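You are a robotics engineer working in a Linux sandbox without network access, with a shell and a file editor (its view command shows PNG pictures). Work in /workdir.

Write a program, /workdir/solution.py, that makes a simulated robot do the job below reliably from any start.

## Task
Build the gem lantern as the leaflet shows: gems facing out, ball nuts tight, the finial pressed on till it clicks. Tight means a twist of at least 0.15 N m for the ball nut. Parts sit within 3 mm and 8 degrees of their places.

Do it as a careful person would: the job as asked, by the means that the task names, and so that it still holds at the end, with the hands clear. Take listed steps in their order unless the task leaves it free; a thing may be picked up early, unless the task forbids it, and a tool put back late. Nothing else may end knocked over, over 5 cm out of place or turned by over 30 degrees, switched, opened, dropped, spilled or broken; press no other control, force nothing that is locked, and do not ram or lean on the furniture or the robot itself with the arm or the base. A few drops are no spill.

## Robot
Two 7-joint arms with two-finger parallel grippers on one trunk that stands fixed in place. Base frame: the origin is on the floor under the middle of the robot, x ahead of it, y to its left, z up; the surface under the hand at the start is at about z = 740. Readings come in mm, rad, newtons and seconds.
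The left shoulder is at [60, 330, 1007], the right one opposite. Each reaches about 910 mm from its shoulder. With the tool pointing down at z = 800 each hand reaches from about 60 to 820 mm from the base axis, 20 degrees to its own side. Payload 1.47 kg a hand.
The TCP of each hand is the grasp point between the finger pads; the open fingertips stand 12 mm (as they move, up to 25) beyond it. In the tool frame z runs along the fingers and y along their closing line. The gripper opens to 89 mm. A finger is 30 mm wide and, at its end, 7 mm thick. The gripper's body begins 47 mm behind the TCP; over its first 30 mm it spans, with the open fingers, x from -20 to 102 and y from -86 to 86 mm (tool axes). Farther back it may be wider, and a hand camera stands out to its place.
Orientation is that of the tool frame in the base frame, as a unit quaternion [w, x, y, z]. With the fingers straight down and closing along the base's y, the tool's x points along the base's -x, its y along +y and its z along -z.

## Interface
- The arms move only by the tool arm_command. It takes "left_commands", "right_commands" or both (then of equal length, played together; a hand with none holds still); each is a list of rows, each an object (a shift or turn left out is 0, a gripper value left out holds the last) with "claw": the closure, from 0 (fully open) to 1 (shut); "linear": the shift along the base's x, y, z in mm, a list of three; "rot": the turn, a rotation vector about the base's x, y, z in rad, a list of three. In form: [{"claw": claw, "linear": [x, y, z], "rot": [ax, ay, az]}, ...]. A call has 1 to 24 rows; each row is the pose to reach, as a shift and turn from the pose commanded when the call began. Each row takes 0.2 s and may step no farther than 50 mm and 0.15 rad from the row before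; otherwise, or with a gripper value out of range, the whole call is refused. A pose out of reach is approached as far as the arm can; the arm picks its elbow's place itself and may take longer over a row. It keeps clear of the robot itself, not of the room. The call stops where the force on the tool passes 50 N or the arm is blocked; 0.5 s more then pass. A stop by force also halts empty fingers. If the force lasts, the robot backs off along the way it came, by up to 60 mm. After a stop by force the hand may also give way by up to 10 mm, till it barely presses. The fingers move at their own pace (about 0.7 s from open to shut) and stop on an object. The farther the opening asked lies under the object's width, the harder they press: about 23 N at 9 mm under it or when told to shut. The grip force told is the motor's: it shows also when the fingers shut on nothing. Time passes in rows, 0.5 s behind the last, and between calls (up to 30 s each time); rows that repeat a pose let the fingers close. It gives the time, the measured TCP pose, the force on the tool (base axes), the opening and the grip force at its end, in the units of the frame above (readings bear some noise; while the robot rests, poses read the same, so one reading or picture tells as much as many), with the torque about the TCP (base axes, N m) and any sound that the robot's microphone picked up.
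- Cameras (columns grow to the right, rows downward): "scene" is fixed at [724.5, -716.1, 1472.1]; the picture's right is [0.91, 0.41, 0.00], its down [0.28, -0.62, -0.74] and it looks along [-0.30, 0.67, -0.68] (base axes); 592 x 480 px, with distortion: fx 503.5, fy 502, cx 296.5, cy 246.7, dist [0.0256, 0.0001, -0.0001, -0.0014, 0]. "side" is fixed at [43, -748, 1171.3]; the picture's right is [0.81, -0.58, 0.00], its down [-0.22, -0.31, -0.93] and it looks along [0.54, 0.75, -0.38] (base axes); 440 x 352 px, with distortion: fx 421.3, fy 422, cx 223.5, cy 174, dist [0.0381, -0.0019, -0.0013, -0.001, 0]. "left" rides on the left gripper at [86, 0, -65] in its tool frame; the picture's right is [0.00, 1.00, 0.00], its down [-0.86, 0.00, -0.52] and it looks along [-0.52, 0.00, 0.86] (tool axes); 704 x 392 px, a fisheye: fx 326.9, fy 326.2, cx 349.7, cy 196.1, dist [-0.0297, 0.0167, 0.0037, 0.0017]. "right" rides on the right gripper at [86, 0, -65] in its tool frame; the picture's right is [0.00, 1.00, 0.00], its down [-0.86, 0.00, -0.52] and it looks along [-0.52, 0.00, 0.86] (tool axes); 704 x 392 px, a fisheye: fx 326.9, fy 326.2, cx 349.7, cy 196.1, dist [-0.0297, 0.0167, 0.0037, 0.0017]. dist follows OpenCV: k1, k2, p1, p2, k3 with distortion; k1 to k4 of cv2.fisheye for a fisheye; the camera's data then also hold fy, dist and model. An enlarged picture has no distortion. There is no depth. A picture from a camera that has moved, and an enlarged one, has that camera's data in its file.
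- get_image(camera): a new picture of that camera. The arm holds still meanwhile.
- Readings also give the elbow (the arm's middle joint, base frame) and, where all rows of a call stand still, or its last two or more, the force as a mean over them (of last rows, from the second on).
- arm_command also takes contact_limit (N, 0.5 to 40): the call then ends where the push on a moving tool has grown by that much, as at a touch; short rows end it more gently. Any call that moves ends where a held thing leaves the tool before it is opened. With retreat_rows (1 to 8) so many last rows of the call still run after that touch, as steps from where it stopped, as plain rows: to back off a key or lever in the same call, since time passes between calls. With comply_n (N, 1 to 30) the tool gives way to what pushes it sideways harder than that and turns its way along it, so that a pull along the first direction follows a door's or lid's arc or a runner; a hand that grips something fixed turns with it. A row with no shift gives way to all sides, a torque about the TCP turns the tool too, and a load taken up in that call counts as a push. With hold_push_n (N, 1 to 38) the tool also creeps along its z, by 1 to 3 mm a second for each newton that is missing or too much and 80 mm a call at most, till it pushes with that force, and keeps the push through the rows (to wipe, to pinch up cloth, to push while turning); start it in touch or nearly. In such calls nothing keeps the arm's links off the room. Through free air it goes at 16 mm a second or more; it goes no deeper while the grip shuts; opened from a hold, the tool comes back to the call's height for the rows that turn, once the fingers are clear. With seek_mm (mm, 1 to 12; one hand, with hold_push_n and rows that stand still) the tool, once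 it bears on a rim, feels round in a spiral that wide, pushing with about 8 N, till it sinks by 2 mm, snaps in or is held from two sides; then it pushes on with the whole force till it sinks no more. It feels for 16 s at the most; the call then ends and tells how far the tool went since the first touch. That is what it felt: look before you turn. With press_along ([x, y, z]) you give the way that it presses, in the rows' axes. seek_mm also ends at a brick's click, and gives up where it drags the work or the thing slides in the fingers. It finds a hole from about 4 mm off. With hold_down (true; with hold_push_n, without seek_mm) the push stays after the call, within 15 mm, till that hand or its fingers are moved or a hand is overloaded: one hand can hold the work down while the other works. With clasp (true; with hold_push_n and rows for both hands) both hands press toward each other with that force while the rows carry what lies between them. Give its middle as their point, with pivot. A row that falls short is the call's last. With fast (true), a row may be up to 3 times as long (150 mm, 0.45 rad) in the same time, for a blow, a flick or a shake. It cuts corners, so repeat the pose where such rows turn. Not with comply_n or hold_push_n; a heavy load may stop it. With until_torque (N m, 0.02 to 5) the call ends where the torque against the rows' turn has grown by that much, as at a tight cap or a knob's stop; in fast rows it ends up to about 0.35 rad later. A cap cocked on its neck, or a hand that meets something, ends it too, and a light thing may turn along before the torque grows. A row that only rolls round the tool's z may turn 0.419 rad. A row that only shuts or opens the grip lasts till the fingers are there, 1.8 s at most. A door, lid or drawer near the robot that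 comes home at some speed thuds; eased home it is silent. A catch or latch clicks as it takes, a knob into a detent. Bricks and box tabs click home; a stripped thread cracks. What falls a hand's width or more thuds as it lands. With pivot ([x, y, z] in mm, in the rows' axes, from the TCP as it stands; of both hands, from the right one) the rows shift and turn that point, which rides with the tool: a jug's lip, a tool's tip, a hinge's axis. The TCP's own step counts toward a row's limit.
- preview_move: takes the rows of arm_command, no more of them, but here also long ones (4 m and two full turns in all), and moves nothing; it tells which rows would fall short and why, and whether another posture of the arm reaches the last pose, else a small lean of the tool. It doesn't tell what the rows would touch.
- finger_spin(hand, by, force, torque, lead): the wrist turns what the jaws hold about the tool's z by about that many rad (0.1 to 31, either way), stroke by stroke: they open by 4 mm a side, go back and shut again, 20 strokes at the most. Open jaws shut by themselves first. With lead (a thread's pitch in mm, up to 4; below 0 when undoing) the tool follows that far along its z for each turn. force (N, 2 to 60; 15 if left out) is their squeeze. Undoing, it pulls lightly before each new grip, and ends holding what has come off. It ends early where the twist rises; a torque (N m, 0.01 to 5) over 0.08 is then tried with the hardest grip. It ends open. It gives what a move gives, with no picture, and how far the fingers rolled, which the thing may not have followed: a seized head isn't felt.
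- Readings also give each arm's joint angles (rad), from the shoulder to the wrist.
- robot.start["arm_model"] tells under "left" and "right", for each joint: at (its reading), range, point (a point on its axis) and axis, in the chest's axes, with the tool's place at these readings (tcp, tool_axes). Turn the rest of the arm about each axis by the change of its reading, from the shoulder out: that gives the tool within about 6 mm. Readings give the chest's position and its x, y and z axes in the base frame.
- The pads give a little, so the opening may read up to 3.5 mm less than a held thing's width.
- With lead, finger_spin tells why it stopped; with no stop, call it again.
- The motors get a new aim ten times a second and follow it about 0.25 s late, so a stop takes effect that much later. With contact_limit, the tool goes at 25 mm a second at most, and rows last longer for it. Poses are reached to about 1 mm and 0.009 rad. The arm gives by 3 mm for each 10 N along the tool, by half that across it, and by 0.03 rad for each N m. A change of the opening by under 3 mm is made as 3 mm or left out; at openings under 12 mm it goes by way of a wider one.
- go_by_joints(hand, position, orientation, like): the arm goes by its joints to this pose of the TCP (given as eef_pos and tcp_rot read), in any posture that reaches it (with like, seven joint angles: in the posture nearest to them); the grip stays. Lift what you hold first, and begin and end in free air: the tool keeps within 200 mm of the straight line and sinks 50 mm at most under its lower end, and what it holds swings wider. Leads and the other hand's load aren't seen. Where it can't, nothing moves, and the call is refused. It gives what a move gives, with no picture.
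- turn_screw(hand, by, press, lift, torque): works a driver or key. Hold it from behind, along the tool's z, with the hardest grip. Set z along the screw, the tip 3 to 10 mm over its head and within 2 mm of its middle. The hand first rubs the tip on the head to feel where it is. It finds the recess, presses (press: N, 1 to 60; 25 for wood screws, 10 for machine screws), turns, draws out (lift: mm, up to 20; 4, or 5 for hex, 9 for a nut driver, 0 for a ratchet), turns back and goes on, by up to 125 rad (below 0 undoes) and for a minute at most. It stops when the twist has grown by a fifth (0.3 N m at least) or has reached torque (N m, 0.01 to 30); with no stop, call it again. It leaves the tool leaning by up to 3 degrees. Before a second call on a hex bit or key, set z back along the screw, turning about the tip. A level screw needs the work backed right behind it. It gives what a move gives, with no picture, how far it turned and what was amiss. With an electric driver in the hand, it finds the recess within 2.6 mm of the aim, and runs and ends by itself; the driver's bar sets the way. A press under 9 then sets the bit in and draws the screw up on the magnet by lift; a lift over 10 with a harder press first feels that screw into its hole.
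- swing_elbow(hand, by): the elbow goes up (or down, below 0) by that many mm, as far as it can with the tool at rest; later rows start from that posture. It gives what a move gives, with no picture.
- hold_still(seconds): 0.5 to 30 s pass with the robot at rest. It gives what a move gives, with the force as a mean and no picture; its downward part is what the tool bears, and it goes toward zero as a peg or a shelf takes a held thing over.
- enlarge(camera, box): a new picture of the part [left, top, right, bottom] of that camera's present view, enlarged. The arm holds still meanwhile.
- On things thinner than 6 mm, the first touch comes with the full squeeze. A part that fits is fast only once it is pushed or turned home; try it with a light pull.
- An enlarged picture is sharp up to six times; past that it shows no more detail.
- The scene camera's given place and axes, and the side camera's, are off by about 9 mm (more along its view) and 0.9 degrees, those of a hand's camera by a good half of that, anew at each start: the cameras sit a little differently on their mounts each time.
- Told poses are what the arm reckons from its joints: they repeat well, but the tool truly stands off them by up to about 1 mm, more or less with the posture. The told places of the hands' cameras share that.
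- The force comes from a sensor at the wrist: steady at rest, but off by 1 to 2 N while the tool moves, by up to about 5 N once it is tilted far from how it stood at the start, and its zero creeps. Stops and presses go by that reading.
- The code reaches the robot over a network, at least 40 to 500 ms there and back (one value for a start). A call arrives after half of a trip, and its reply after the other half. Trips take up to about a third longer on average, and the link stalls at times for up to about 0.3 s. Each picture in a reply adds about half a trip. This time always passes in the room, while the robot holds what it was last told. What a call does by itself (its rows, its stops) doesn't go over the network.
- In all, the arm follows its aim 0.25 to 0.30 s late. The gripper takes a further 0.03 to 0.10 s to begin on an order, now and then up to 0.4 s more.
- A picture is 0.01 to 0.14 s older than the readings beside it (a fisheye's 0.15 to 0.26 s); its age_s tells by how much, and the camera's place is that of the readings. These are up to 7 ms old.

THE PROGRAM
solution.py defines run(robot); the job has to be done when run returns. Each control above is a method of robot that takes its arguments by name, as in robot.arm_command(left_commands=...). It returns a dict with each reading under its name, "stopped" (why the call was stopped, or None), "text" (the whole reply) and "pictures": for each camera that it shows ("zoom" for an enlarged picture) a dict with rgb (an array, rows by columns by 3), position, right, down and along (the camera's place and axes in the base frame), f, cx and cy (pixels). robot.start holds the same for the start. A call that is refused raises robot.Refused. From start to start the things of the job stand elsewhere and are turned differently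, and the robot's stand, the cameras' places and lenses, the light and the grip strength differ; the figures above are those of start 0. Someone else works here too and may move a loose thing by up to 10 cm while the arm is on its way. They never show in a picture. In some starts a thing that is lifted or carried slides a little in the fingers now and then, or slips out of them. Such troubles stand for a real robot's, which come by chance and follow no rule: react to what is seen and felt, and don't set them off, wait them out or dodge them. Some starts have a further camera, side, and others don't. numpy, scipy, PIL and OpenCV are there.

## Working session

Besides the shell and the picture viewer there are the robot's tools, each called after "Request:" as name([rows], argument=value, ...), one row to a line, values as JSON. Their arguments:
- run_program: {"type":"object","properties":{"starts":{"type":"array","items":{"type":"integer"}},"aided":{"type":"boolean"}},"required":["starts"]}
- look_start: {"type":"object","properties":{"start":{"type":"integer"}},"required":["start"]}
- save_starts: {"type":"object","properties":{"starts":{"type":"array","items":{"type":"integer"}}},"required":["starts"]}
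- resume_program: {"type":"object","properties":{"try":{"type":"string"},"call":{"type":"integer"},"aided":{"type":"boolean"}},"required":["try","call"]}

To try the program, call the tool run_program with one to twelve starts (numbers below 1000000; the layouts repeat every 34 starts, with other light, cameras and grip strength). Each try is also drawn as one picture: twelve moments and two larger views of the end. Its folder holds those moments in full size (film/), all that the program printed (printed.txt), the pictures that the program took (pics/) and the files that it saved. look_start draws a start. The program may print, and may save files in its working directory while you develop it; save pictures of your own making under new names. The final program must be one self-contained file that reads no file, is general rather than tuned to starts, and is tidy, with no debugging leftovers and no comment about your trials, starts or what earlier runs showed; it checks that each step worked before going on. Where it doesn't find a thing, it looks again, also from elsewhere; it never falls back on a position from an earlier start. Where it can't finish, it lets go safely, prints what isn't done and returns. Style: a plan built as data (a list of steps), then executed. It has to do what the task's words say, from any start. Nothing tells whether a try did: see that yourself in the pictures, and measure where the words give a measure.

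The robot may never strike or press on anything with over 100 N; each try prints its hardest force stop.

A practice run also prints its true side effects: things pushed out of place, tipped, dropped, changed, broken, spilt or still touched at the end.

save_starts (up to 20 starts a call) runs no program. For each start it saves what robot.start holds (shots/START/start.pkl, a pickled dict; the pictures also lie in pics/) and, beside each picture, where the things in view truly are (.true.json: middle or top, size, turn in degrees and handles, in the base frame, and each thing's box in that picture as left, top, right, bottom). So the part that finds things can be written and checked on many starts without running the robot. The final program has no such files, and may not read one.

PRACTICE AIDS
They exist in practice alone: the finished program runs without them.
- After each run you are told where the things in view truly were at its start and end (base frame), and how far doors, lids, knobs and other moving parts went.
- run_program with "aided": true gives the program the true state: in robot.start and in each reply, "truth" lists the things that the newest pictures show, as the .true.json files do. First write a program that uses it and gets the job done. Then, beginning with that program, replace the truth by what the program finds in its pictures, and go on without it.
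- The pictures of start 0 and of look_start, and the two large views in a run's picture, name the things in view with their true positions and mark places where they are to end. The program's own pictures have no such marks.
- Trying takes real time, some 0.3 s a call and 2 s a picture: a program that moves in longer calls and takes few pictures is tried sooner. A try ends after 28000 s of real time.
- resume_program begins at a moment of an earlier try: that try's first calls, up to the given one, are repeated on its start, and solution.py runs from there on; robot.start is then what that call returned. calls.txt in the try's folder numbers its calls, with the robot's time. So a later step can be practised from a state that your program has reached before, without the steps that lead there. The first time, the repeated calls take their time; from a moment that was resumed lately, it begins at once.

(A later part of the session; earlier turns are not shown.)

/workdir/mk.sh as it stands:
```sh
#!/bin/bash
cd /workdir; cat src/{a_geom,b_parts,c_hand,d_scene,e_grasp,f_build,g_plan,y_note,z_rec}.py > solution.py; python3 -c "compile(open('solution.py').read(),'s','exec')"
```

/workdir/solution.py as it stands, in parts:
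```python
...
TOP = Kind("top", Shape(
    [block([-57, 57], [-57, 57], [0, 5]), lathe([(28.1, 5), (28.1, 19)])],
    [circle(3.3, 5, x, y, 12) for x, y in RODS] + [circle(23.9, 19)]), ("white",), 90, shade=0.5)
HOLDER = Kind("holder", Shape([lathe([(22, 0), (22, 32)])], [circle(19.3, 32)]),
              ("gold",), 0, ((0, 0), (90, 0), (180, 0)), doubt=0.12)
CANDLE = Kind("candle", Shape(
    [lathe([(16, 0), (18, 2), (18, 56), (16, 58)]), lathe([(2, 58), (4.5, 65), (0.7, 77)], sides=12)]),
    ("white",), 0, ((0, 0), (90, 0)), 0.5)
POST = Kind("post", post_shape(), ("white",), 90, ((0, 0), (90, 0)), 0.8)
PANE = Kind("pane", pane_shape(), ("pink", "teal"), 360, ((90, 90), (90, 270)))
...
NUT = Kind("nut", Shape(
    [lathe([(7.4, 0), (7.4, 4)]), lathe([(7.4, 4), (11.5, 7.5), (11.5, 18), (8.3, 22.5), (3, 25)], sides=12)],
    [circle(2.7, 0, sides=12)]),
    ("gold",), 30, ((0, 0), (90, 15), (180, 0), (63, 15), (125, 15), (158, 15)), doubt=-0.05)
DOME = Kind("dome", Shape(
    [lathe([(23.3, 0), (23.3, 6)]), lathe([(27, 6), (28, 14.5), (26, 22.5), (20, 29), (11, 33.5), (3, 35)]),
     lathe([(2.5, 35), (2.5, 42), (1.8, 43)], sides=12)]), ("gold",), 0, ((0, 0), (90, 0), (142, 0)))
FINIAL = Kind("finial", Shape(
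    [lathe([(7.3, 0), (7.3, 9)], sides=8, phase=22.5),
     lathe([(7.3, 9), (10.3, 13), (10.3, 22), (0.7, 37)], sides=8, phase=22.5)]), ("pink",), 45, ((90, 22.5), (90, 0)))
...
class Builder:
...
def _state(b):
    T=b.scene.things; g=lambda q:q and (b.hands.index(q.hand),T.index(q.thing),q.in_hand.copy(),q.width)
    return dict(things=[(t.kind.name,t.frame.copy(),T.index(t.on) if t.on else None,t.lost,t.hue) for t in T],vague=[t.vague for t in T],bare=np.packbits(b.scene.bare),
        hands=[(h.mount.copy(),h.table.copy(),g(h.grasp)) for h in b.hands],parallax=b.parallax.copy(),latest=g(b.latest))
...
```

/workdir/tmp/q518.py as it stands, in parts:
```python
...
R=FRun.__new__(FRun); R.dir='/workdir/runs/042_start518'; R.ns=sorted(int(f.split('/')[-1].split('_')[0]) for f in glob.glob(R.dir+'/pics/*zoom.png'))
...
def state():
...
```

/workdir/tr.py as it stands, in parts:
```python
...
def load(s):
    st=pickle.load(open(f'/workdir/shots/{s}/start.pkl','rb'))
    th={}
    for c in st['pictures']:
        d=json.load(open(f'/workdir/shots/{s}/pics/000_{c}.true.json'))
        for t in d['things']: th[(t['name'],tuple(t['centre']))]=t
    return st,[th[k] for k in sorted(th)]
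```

```bash
cd /workdir/tmp; cat > r518.py <<'E'
from q518 import *
import zlib,base64
start=pickle.load(open('/workdir/shots/518/start.pkl','rb'))
class Rob: pass
Rob.start=start
b=S.Builder(Rob()); b.scene,post=state()
for h in b.hands: h.mount=R.mount[h.name]; h.table[:]=R.table[h.name]
st=S._state(b); start=dict(start); start['pictures']={c:{k:(v if k!='rgb' else v.shape) for k,v in p.items()} for c,p in start['pictures'].items()}
print([ (i,p[0]) for i,p in enumerate(S.PLAN)][7:11])
open('/workdir/solution.py','a').write('\n_RESUME=%r\n'%base64.b64encode(zlib.compress(pickle.dumps((8,10,start,st)))))
E
cd ..; ./mk.sh; cd tmp; python3 r518.py; tail -c 100 ../solution.py
```

```text
[(7, 'fit a post'), (8, 'fit a post'), (9, 'fit a pane'), (10, 'fit a pane')]
Ut8BH1ih1ftr/09YNY1N5W/E4ZmIzhj25589H2rDsmR3K10WqsrDTW8rgWz0Spn1SUBL//QWIcSZVGm6nG5iy025wZ/w+tJeMo'
```

Request:
resume_program(try="042_start518", call=283)

```text
start 518: the program ran to its end; ended at 759 s after 129 calls; force stops 0; side effects: none; picture: runs/044_start518/film.png
truly, at the start (base frame, mm): lantern base middle [626.0, 157.0, 804.0], turned 71.0 degrees; grooved post middle [397.0, 465.0, 802.0], turned -85.0 degrees; gem pane middle [392.0, 338.0, 793.0], turned -97.0 degrees; grooved post middle [449.0, 469.0, 802.0], turned -85.0 degrees; gem pane middle [440.0, 333.0, 793.0], turned -97.0 degrees; grooved post middle [500.0, 474.0, 802.0], turned -85.0 degrees; gem pane middle [535.0, 321.0, 793.0], turned -97.0 degrees; grooved post middle [552.0, 479.0, 802.0], turned -85.0 degrees; gem pane middle [488.0, 327.0, 793.0], turned -97.0 degrees; votive holder middle [655.0, -106.0, 756.0], turned -143.0 degrees; votive candle middle [755.0, -269.0, 779.0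], turned -6.0 degrees; lantern top middle [466.0, 127.0, 749.0], turned -2.0 degrees; lantern dome middle [731.0, -198.0, 762.0], turned -8.0 degrees; ball nut middle [736.0, -77.0, 752.0], turned -3.0 degrees; ball nut middle [594.0, -253.0, 752.0], turned -27.0 degrees; ball nut middle [460.0, -177.0, 752.0], turned 154.0 degrees
truly, at the end (base frame, mm): lantern base middle [626.0, 157.0, 804.0], turned 71.0 degrees; grooved post middle [682.0, 184.0, 804.0], turned -111.0 degrees; gem pane middle [584.0, 171.0, 805.0], turned -109.0 degrees; grooved post middle [654.0, 101.0, 804.0], turned -19.0 degrees; gem pane middle [440.0, 333.0, 793.0], turned -97.0 degrees; grooved post middle [570.0, 129.0, 804.0], turned -19.0 degrees; gem pane middle [535.0, 321.0, 793.0], turned -97.0 degrees; grooved post middle [599.0, 213.0, 804.0], turned -19.0 degrees; gem pane middle [488.0, 327.0, 793.0], turned -97.0 degrees; votive holder middle [627.0, 157.0, 774.0], turned -72.0 degrees; votive candle middle [627.0, 157.0, 801.0], turned 80.0 degrees; lantern top middle [466.0, 127.0, 749.0], turned -2.0 degrees; lantern dome middle [731.0, -198.0, 762.0], turned -8.0 degrees; ball nut middle [736.0, -77.0, 752.0], turned -3.0 degrees; ball nut middle [594.0, -253.0, 752.0], turned -27.0 degrees; ball nut middle [460.0, -177.0, 752.0], turned 154.0 degrees
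While trying to fit a post: no post can be taken to its place.
The lantern is built.
```

```bash
cd /workdir; cat src/x_slip.py; cat src/c_hand.py
```

```text
import random as _rnd
_take=Builder.take; _command=Hand.command; _TODO={}
def _take2(self,grasp):
    _take(self,grasp)
    r=_TODO.setdefault('rng',_rnd.Random(str(self.hands[0].robot.start['left_eef_pos'])))
    if id(grasp.thing) not in _TODO and not any(t.vague or t.kind is PANE and not t.upright for t in self.scene.things if t.kind is grasp.thing.kind and t is not grasp.thing):
        _TODO[id(grasp.thing)]=1
        if r.random()<_ODDS.get(grasp.thing.kind,0): grasp.hand.drop_in=r.randint(1,3) if r.random()<_EARLY else r.randint(5,17)
def _command2(self,rows,**o):
    n=getattr(self,'drop_in',None)
    if n is None or not self.grasp or o or 'linear' not in rows[0]: return _command(self,rows,**o)
    if n>=len(rows) and len(rows)==22: self.drop_in=n-22; return _command(self,rows)
    n=min(n,len(rows)-1); self.drop_in=None; w=self.grasp.width
    rows=(rows+[rows[-1]]*3)[:n+3]; rows=[dict(r) for r in rows][:24]; rows[n]['claw']=max(0,1-(w+10)/88.8)
    _command(self,rows); note('DROP',self.grasp.thing.kind.name,n,self.pose[:3,3])
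    self.open_to(w-10)
    raise Trouble('dev drop did not come off')
Builder.take=_take2; Hand.command=_command2


# ---------------------------------------------------------------- hands

DOWN = turn(y=180)
CAMERA = shift(86.27, 0, -64.38) @ turn(y=-31.14) @ turn(z=90)
FULL_OPENING = 88.8


class Trouble(Exception):
    """A step did not go as it should."""


def tool_frame(position, yaw, pitch=0.0):
    """At yaw 0 the camera is on the robot's side; pitch raises the camera."""
    return shift(*position) @ turn(z=yaw) @ turn(y=pitch) @ DOWN


def fingertip(opening):
    """How far the fingertips stand beyond the TCP."""
    return float(np.sqrt(55 ** 2 - (opening / 2 - 9.035) ** 2) - 30.04)


def fingers(opening):
    tip, solids = fingertip(opening), []
    for side in (-1, 1):
        for half, inner, outer, end in ((14.5, 0.1, 2.5, tip - 1.15), (15.25, 1.9, 7.5, tip), (8.4, 5, 13.9, tip - 12)):
            rim = ((half, tip - 36), (half, end - 1), (half - 1, end))
            solids.append(Convex([(way * x, side * (opening / 2 + y), z)
                                  for way in (-1, 1) for x, z in rim for y in (inner, outer)], creases=False))
    return Shape(solids)


@functools.cache
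def jaws(opening):
    """The fingers with their knuckles and the housing: what the hand's own camera sees of it."""
    tip, half = fingertip(opening), opening / 2
    knuckle = ((half + 2, -36), (half + 16, -40), (half + 53, -64), (half + 50, -85), (half / 2, -75))
    return Shape([
        *fingers(opening).solids,
        *(Convex([(x, side * y, tip + z) for x in (-14, 14) for y, z in knuckle]) for side in (-1, 1)),
        Convex([(way * x, y, z) for way in (-1, 1) for y in (-52, 52) for x, z in ((26, -46), (38, -150))])])


@functools.cache
def gripper(opening):
    """The whole hand, with its wrist and camera."""
    return Shape([
        *jaws(opening).solids, lathe([(42, -150), (50, -280)], sides=12), block([-57, -33], [-16, 16], [-118, -80]),
        Convex([(x, y, z) for y in (-13, 13) for x, z in ((35, -126), (35, -112), (75, -77), (97, -64), (110, -84))])])


class Hand:
    """One arm, with its gripper and camera."""

    def __init__(self, robot, name, readings):
        self.robot, self.name, self.readings = robot, name, readings
        model = readings["arm_model"][name]
        self.shoulder = np.add(readings["chest position"], model["point"][1])
        self.side = np.sign(self.shoulder[1])
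        self.roll_sense = -np.sign(np.dot(model["axis"][6], model["tool_axes"][2]))
        self.lens = readings["pictures"][name]
        self.mount = np.eye(4)
        self.calibrated, self.grasp, self.heard, self.balks = False, None, "", []
        self.table = np.zeros(2, np.float32)

    def call(self, control, **arguments):
        try:
            reply = getattr(self.robot, control)(**arguments)
        except self.robot.Refused as refusal:
            raise Trouble(f"{control} was refused: {refusal}") from refusal
        self.readings.update(reply)
        self.heard += reply["text"].partition("heard:")[2]
        if self.slipped:
            raise Trouble(f"the {self.grasp.thing.kind.name} slipped out of the fingers")
        return reply

    def command(self, rows, **options):
        return self.call("arm_command", **{self.name + "_commands": rows}, **options)

    @property
    def pose(self):
        frame = shift(*self.readings[self.name + "_eef_pos"])
        frame[:3, :3] = Rotation.from_quat(np.roll(self.readings[self.name + "_tcp_rot"], -1)).as_matrix()
        return frame

    @property
    def opening(self):
        return self.readings[self.name + "_gripper_width"]

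    @property
    def force(self):
        return np.array(self.readings[self.name + "_ft_force"])

    @property
    def joints(self):
        return self.readings[self.name + "_joint angles"]

    @property
    def slipped(self):
        return bool(self.grasp) and self.opening < self.grasp.width - 5

    @property
    def wound(self):
        return abs(self.joints[2]) > 1.7 or self.joints[5] < 0

    def winding(self, frame, near=180.0):
        """The tool's yaw from the arm's heading. The wrist cannot turn through 0 or 360."""
        swing = self.swing(frame)
        yaw = heading(-(turn(*-swing) @ frame)[:3, 0])
        return near + wrap(yaw - heading(frame[:3, 3] - self.shoulder) - near)

    @staticmethod
    def swing(frame):
        axis = np.cross([0, 0, -1], frame[:3, 2])[:2]
        return axis / max(norm(axis), 1e-9) * (180 - lean(frame))

    def reach_left(self, frame):
        """How far the arm is from being stretched, folded up or at the other shoulder, with the tool at this frame."""
        arm, across = apply(inverse(frame), self.shoulder * [[1, 1, 1], [1, -1, 1]]) + [0, 0, 247]
        span = np.hypot(norm(arm[:2]) - 76, arm[2])
        return min(648 - span, span - 150, norm(across) - 240)

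    def raised(self, frame, by):
        """The frame raised by that much, or as far as the arm reaches."""
        rises = [rise for rise in np.arange(by, 0, -4) if self.reach_left(shift(z=rise) @ frame) > 6]
        return shift(z=max(rises, default=0)) @ frame

    def stations(self, goals):
        """The present pose and the goals as rows of position, swing and unwound yaw."""
        roll = 180 + self.roll_sense * np.degrees(self.joints[6])
        rows, near = [], roll
        for frame in [self.pose, *goals]:
            if not rows or norm(frame[:3, 0] - last[:3, 0]) > 0.3:
                winding = self.winding(frame, 180 if rows else roll)
            else:
                winding = self.winding(frame, near)
            rows.append([*frame[:3, 3], *self.swing(frame), winding + heading(frame[:3, 3] - self.shoulder)])
            last, near = frame, winding
        return np.array(rows)

    def path(self, goals, step=46.0, since=0):
        """Frames 0.2 s apart that lead through the goals, easing in and out of each."""
        frames, stations = [], self.stations(goals)[since:]
        for a, b in zip(stations, stations[1:]):
            count = int(1.5 * max(norm(b[:3] - a[:3]) / step, norm(b[3:] - a[3:]) / 7.5)) + 1
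            for t in np.arange(1, count + 1) / count:
                s = a + (b - a) * t * t * (3 - 2 * t)
                frames.append(shift(*s[:3]) @ turn(*s[3:5]) @ turn(z=s[5]) @ DOWN)
        return frames

    def rows(self, frames, origin):
        return [{"linear": (f[:3, 3] - origin[:3, 3]).tolist(),
                 "rot": Rotation.from_matrix(f[:3, :3] @ origin[:3, :3].T).as_rotvec().tolist()} for f in frames]

    def move(self, *goals, step=46.0):
        # An elbow that has sunk behind the shoulder would go round it, till the first joint is at its stop.
        if self.joints[1] < -0.4 and abs(self.joints[2]) > 0.4 and self.miss(goals[-1]) > 100:
            if self.grasp:
                self.command([{"linear": [0, 0, 15]}])
            self.call("swing_elbow", hand=self.name, by=200)
        frames, origin = self.path(goals, step), self.pose
        for k in range(0, len(frames), 22):
            reply = self.command(self.rows(frames[k:k + 22], origin))
            origin = frames[k:k + 22][-1]
            if not reply["stopped"] and 5 < self.miss(origin) < 45:
                note(" again", (origin - self.pose)[:3, 3], self.miss(origin))
                reply = self.command(self.rows(self.path([origin], step), self.pose))
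            if reply["stopped"] or self.miss(origin) > 15:
                self.balks.append(goals[-1])
                raise Trouble(f"the {self.name} arm stopped short: {reply['stopped'] or 'out of reach'}")

    def miss(self, frame):
        return gap(self.pose, frame)

    def feel(self, goal, limit, step, **options):
        """Goes straight to a goal until the push has grown by limit; tells whether it did."""
        origin = self.pose
        way, swing = goal[:3, 3] - origin[:3, 3], Rotation.from_matrix(goal[:3, :3] @ origin[:3, :3].T).as_rotvec()
        count = int(max(norm(way), 100 * norm(swing)) / step) + 1
        for k in range(0, count, 24):
            rows = [{"linear": (way * i / count).tolist(), "rot": (swing * i / count).tolist()}
                    for i in range(1, min(24, count - k) + 1)]
            if self.command(rows, contact_limit=limit, **options)["stopped"]:
                return True
        return False

    def unwind(self):
        """Takes the usual posture for a tool that points down near the shoulder, if there is a way to it."""
        self.call("swing_elbow", hand=self.name, by=400)
        with contextlib.suppress(Trouble):
            self.call("go_by_joints", hand=self.name, position=self.readings[self.name + "_eef_pos"],
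                      orientation=self.readings[self.name + "_tcp_rot"], like=[-0.6, -0.5, 0, 2.3, 0, 1.35, -0.6])

    def open_to(self, opening):
        self.command([{"claw": float(np.clip(1 - opening / FULL_OPENING, 0, 1))}])

    def settle(self):
        self.call("hold_still", seconds=0.5)

    def look(self, points):
        """An enlarged picture that takes in the points, as far as the camera sees them."""
        seen = apply(inverse(self.pose @ CAMERA @ self.mount), points)
        angle = np.arctan2(norm(seen[:, :2]), seen[:, 2])
        angle *= 1 + sum(k * angle ** (2 * i + 2) for i, k in enumerate(self.lens["dist"]))
        pixels = [self.lens["cx"], self.lens["cy"]] + seen[:, :2] * (self.lens["f"] * angle / norm(seen[:, :2]))[:, None]
        size = np.array(self.lens["rgb"].shape[1::-1])
        margin = np.maximum(6, (100 - np.ptp(pixels, axis=0)) / 2)
        low = np.clip(pixels.min(0) - margin, [100, 0], size - [160, 60])
        high = np.clip(pixels.max(0) + margin, low + 60, size - [100, 0])
        picture = self.call("enlarge", camera=self.name, box=[*low.tolist(), *high.tolist()])["pictures"]["zoom"]
        told = shift(*picture["position"])
        told[:3, :3] = Rotation.from_matrix(np.column_stack([picture[k] for k in ("right", "down", "along")])).as_matrix()
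        view = View(picture, told @ self.mount, self.table)
        view.tool = told @ inverse(CAMERA)
        view.cover = [(jaws(round(self.opening)), view.tool)]
        return view

    def calibrate(self):
        """Finds how the camera sits on its mount, from pictures of the fingers; tells whether it did."""
        sightings = []
        for opening in (18, FULL_OPENING):
            self.open_to(opening)
            shape = fingers(self.opening)
            view = self.look(apply(self.pose, np.vstack([1.25 * shape.corners, [0, 0, 45]])))
            view.cover = []
            sightings.append(Sighting(view, shape, lambda x: np.eye(4), camera=lambda x: CAMERA @ nudge(x), shade=1))
        x = search(sightings, np.zeros(6), (0, 15, 1), (1, 15, 1), (2, 24, 2))
        x, share = fit(sightings, x, [4, 4, 4, 0.5, 0.5, 0.5], (2, 1.6, 1, 0.6, 0.4, 0.4, 0.3))
        if share > 0.62:
            self.mount, self.calibrated = nudge(x), True
        return self.calibrated

    def learn_table(self, views):
        """Takes the commonest green in these pictures as the table's colour in this camera."""
        green = np.vstack([view.chroma()[::6, ::6].reshape(-1, 2) for view in views])
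        green = green[(green[:, 0] < -0.07) & (green.sum(1) < -0.18)]
        for _ in range(3):
            green = green[norm(green - np.median(green, 0)) < 0.1]
        self.table[:] = np.median(green, 0)
```

```bash
cd /workdir
./mk.sh; cat src/x_slip.py >> solution.py; cat >> solution.py <<'E'
_ODDS={HOLDER:0.4,CANDLE:0.5,POST:0.35,PANE:0.1,TOP:0.6,NUT:0.15,DOME:0.4,FINIAL:0.4}; _EARLY=0.65
E
python3 -c "compile(open('solution.py').read(),'s','exec')"
```

```text
(no output)
```

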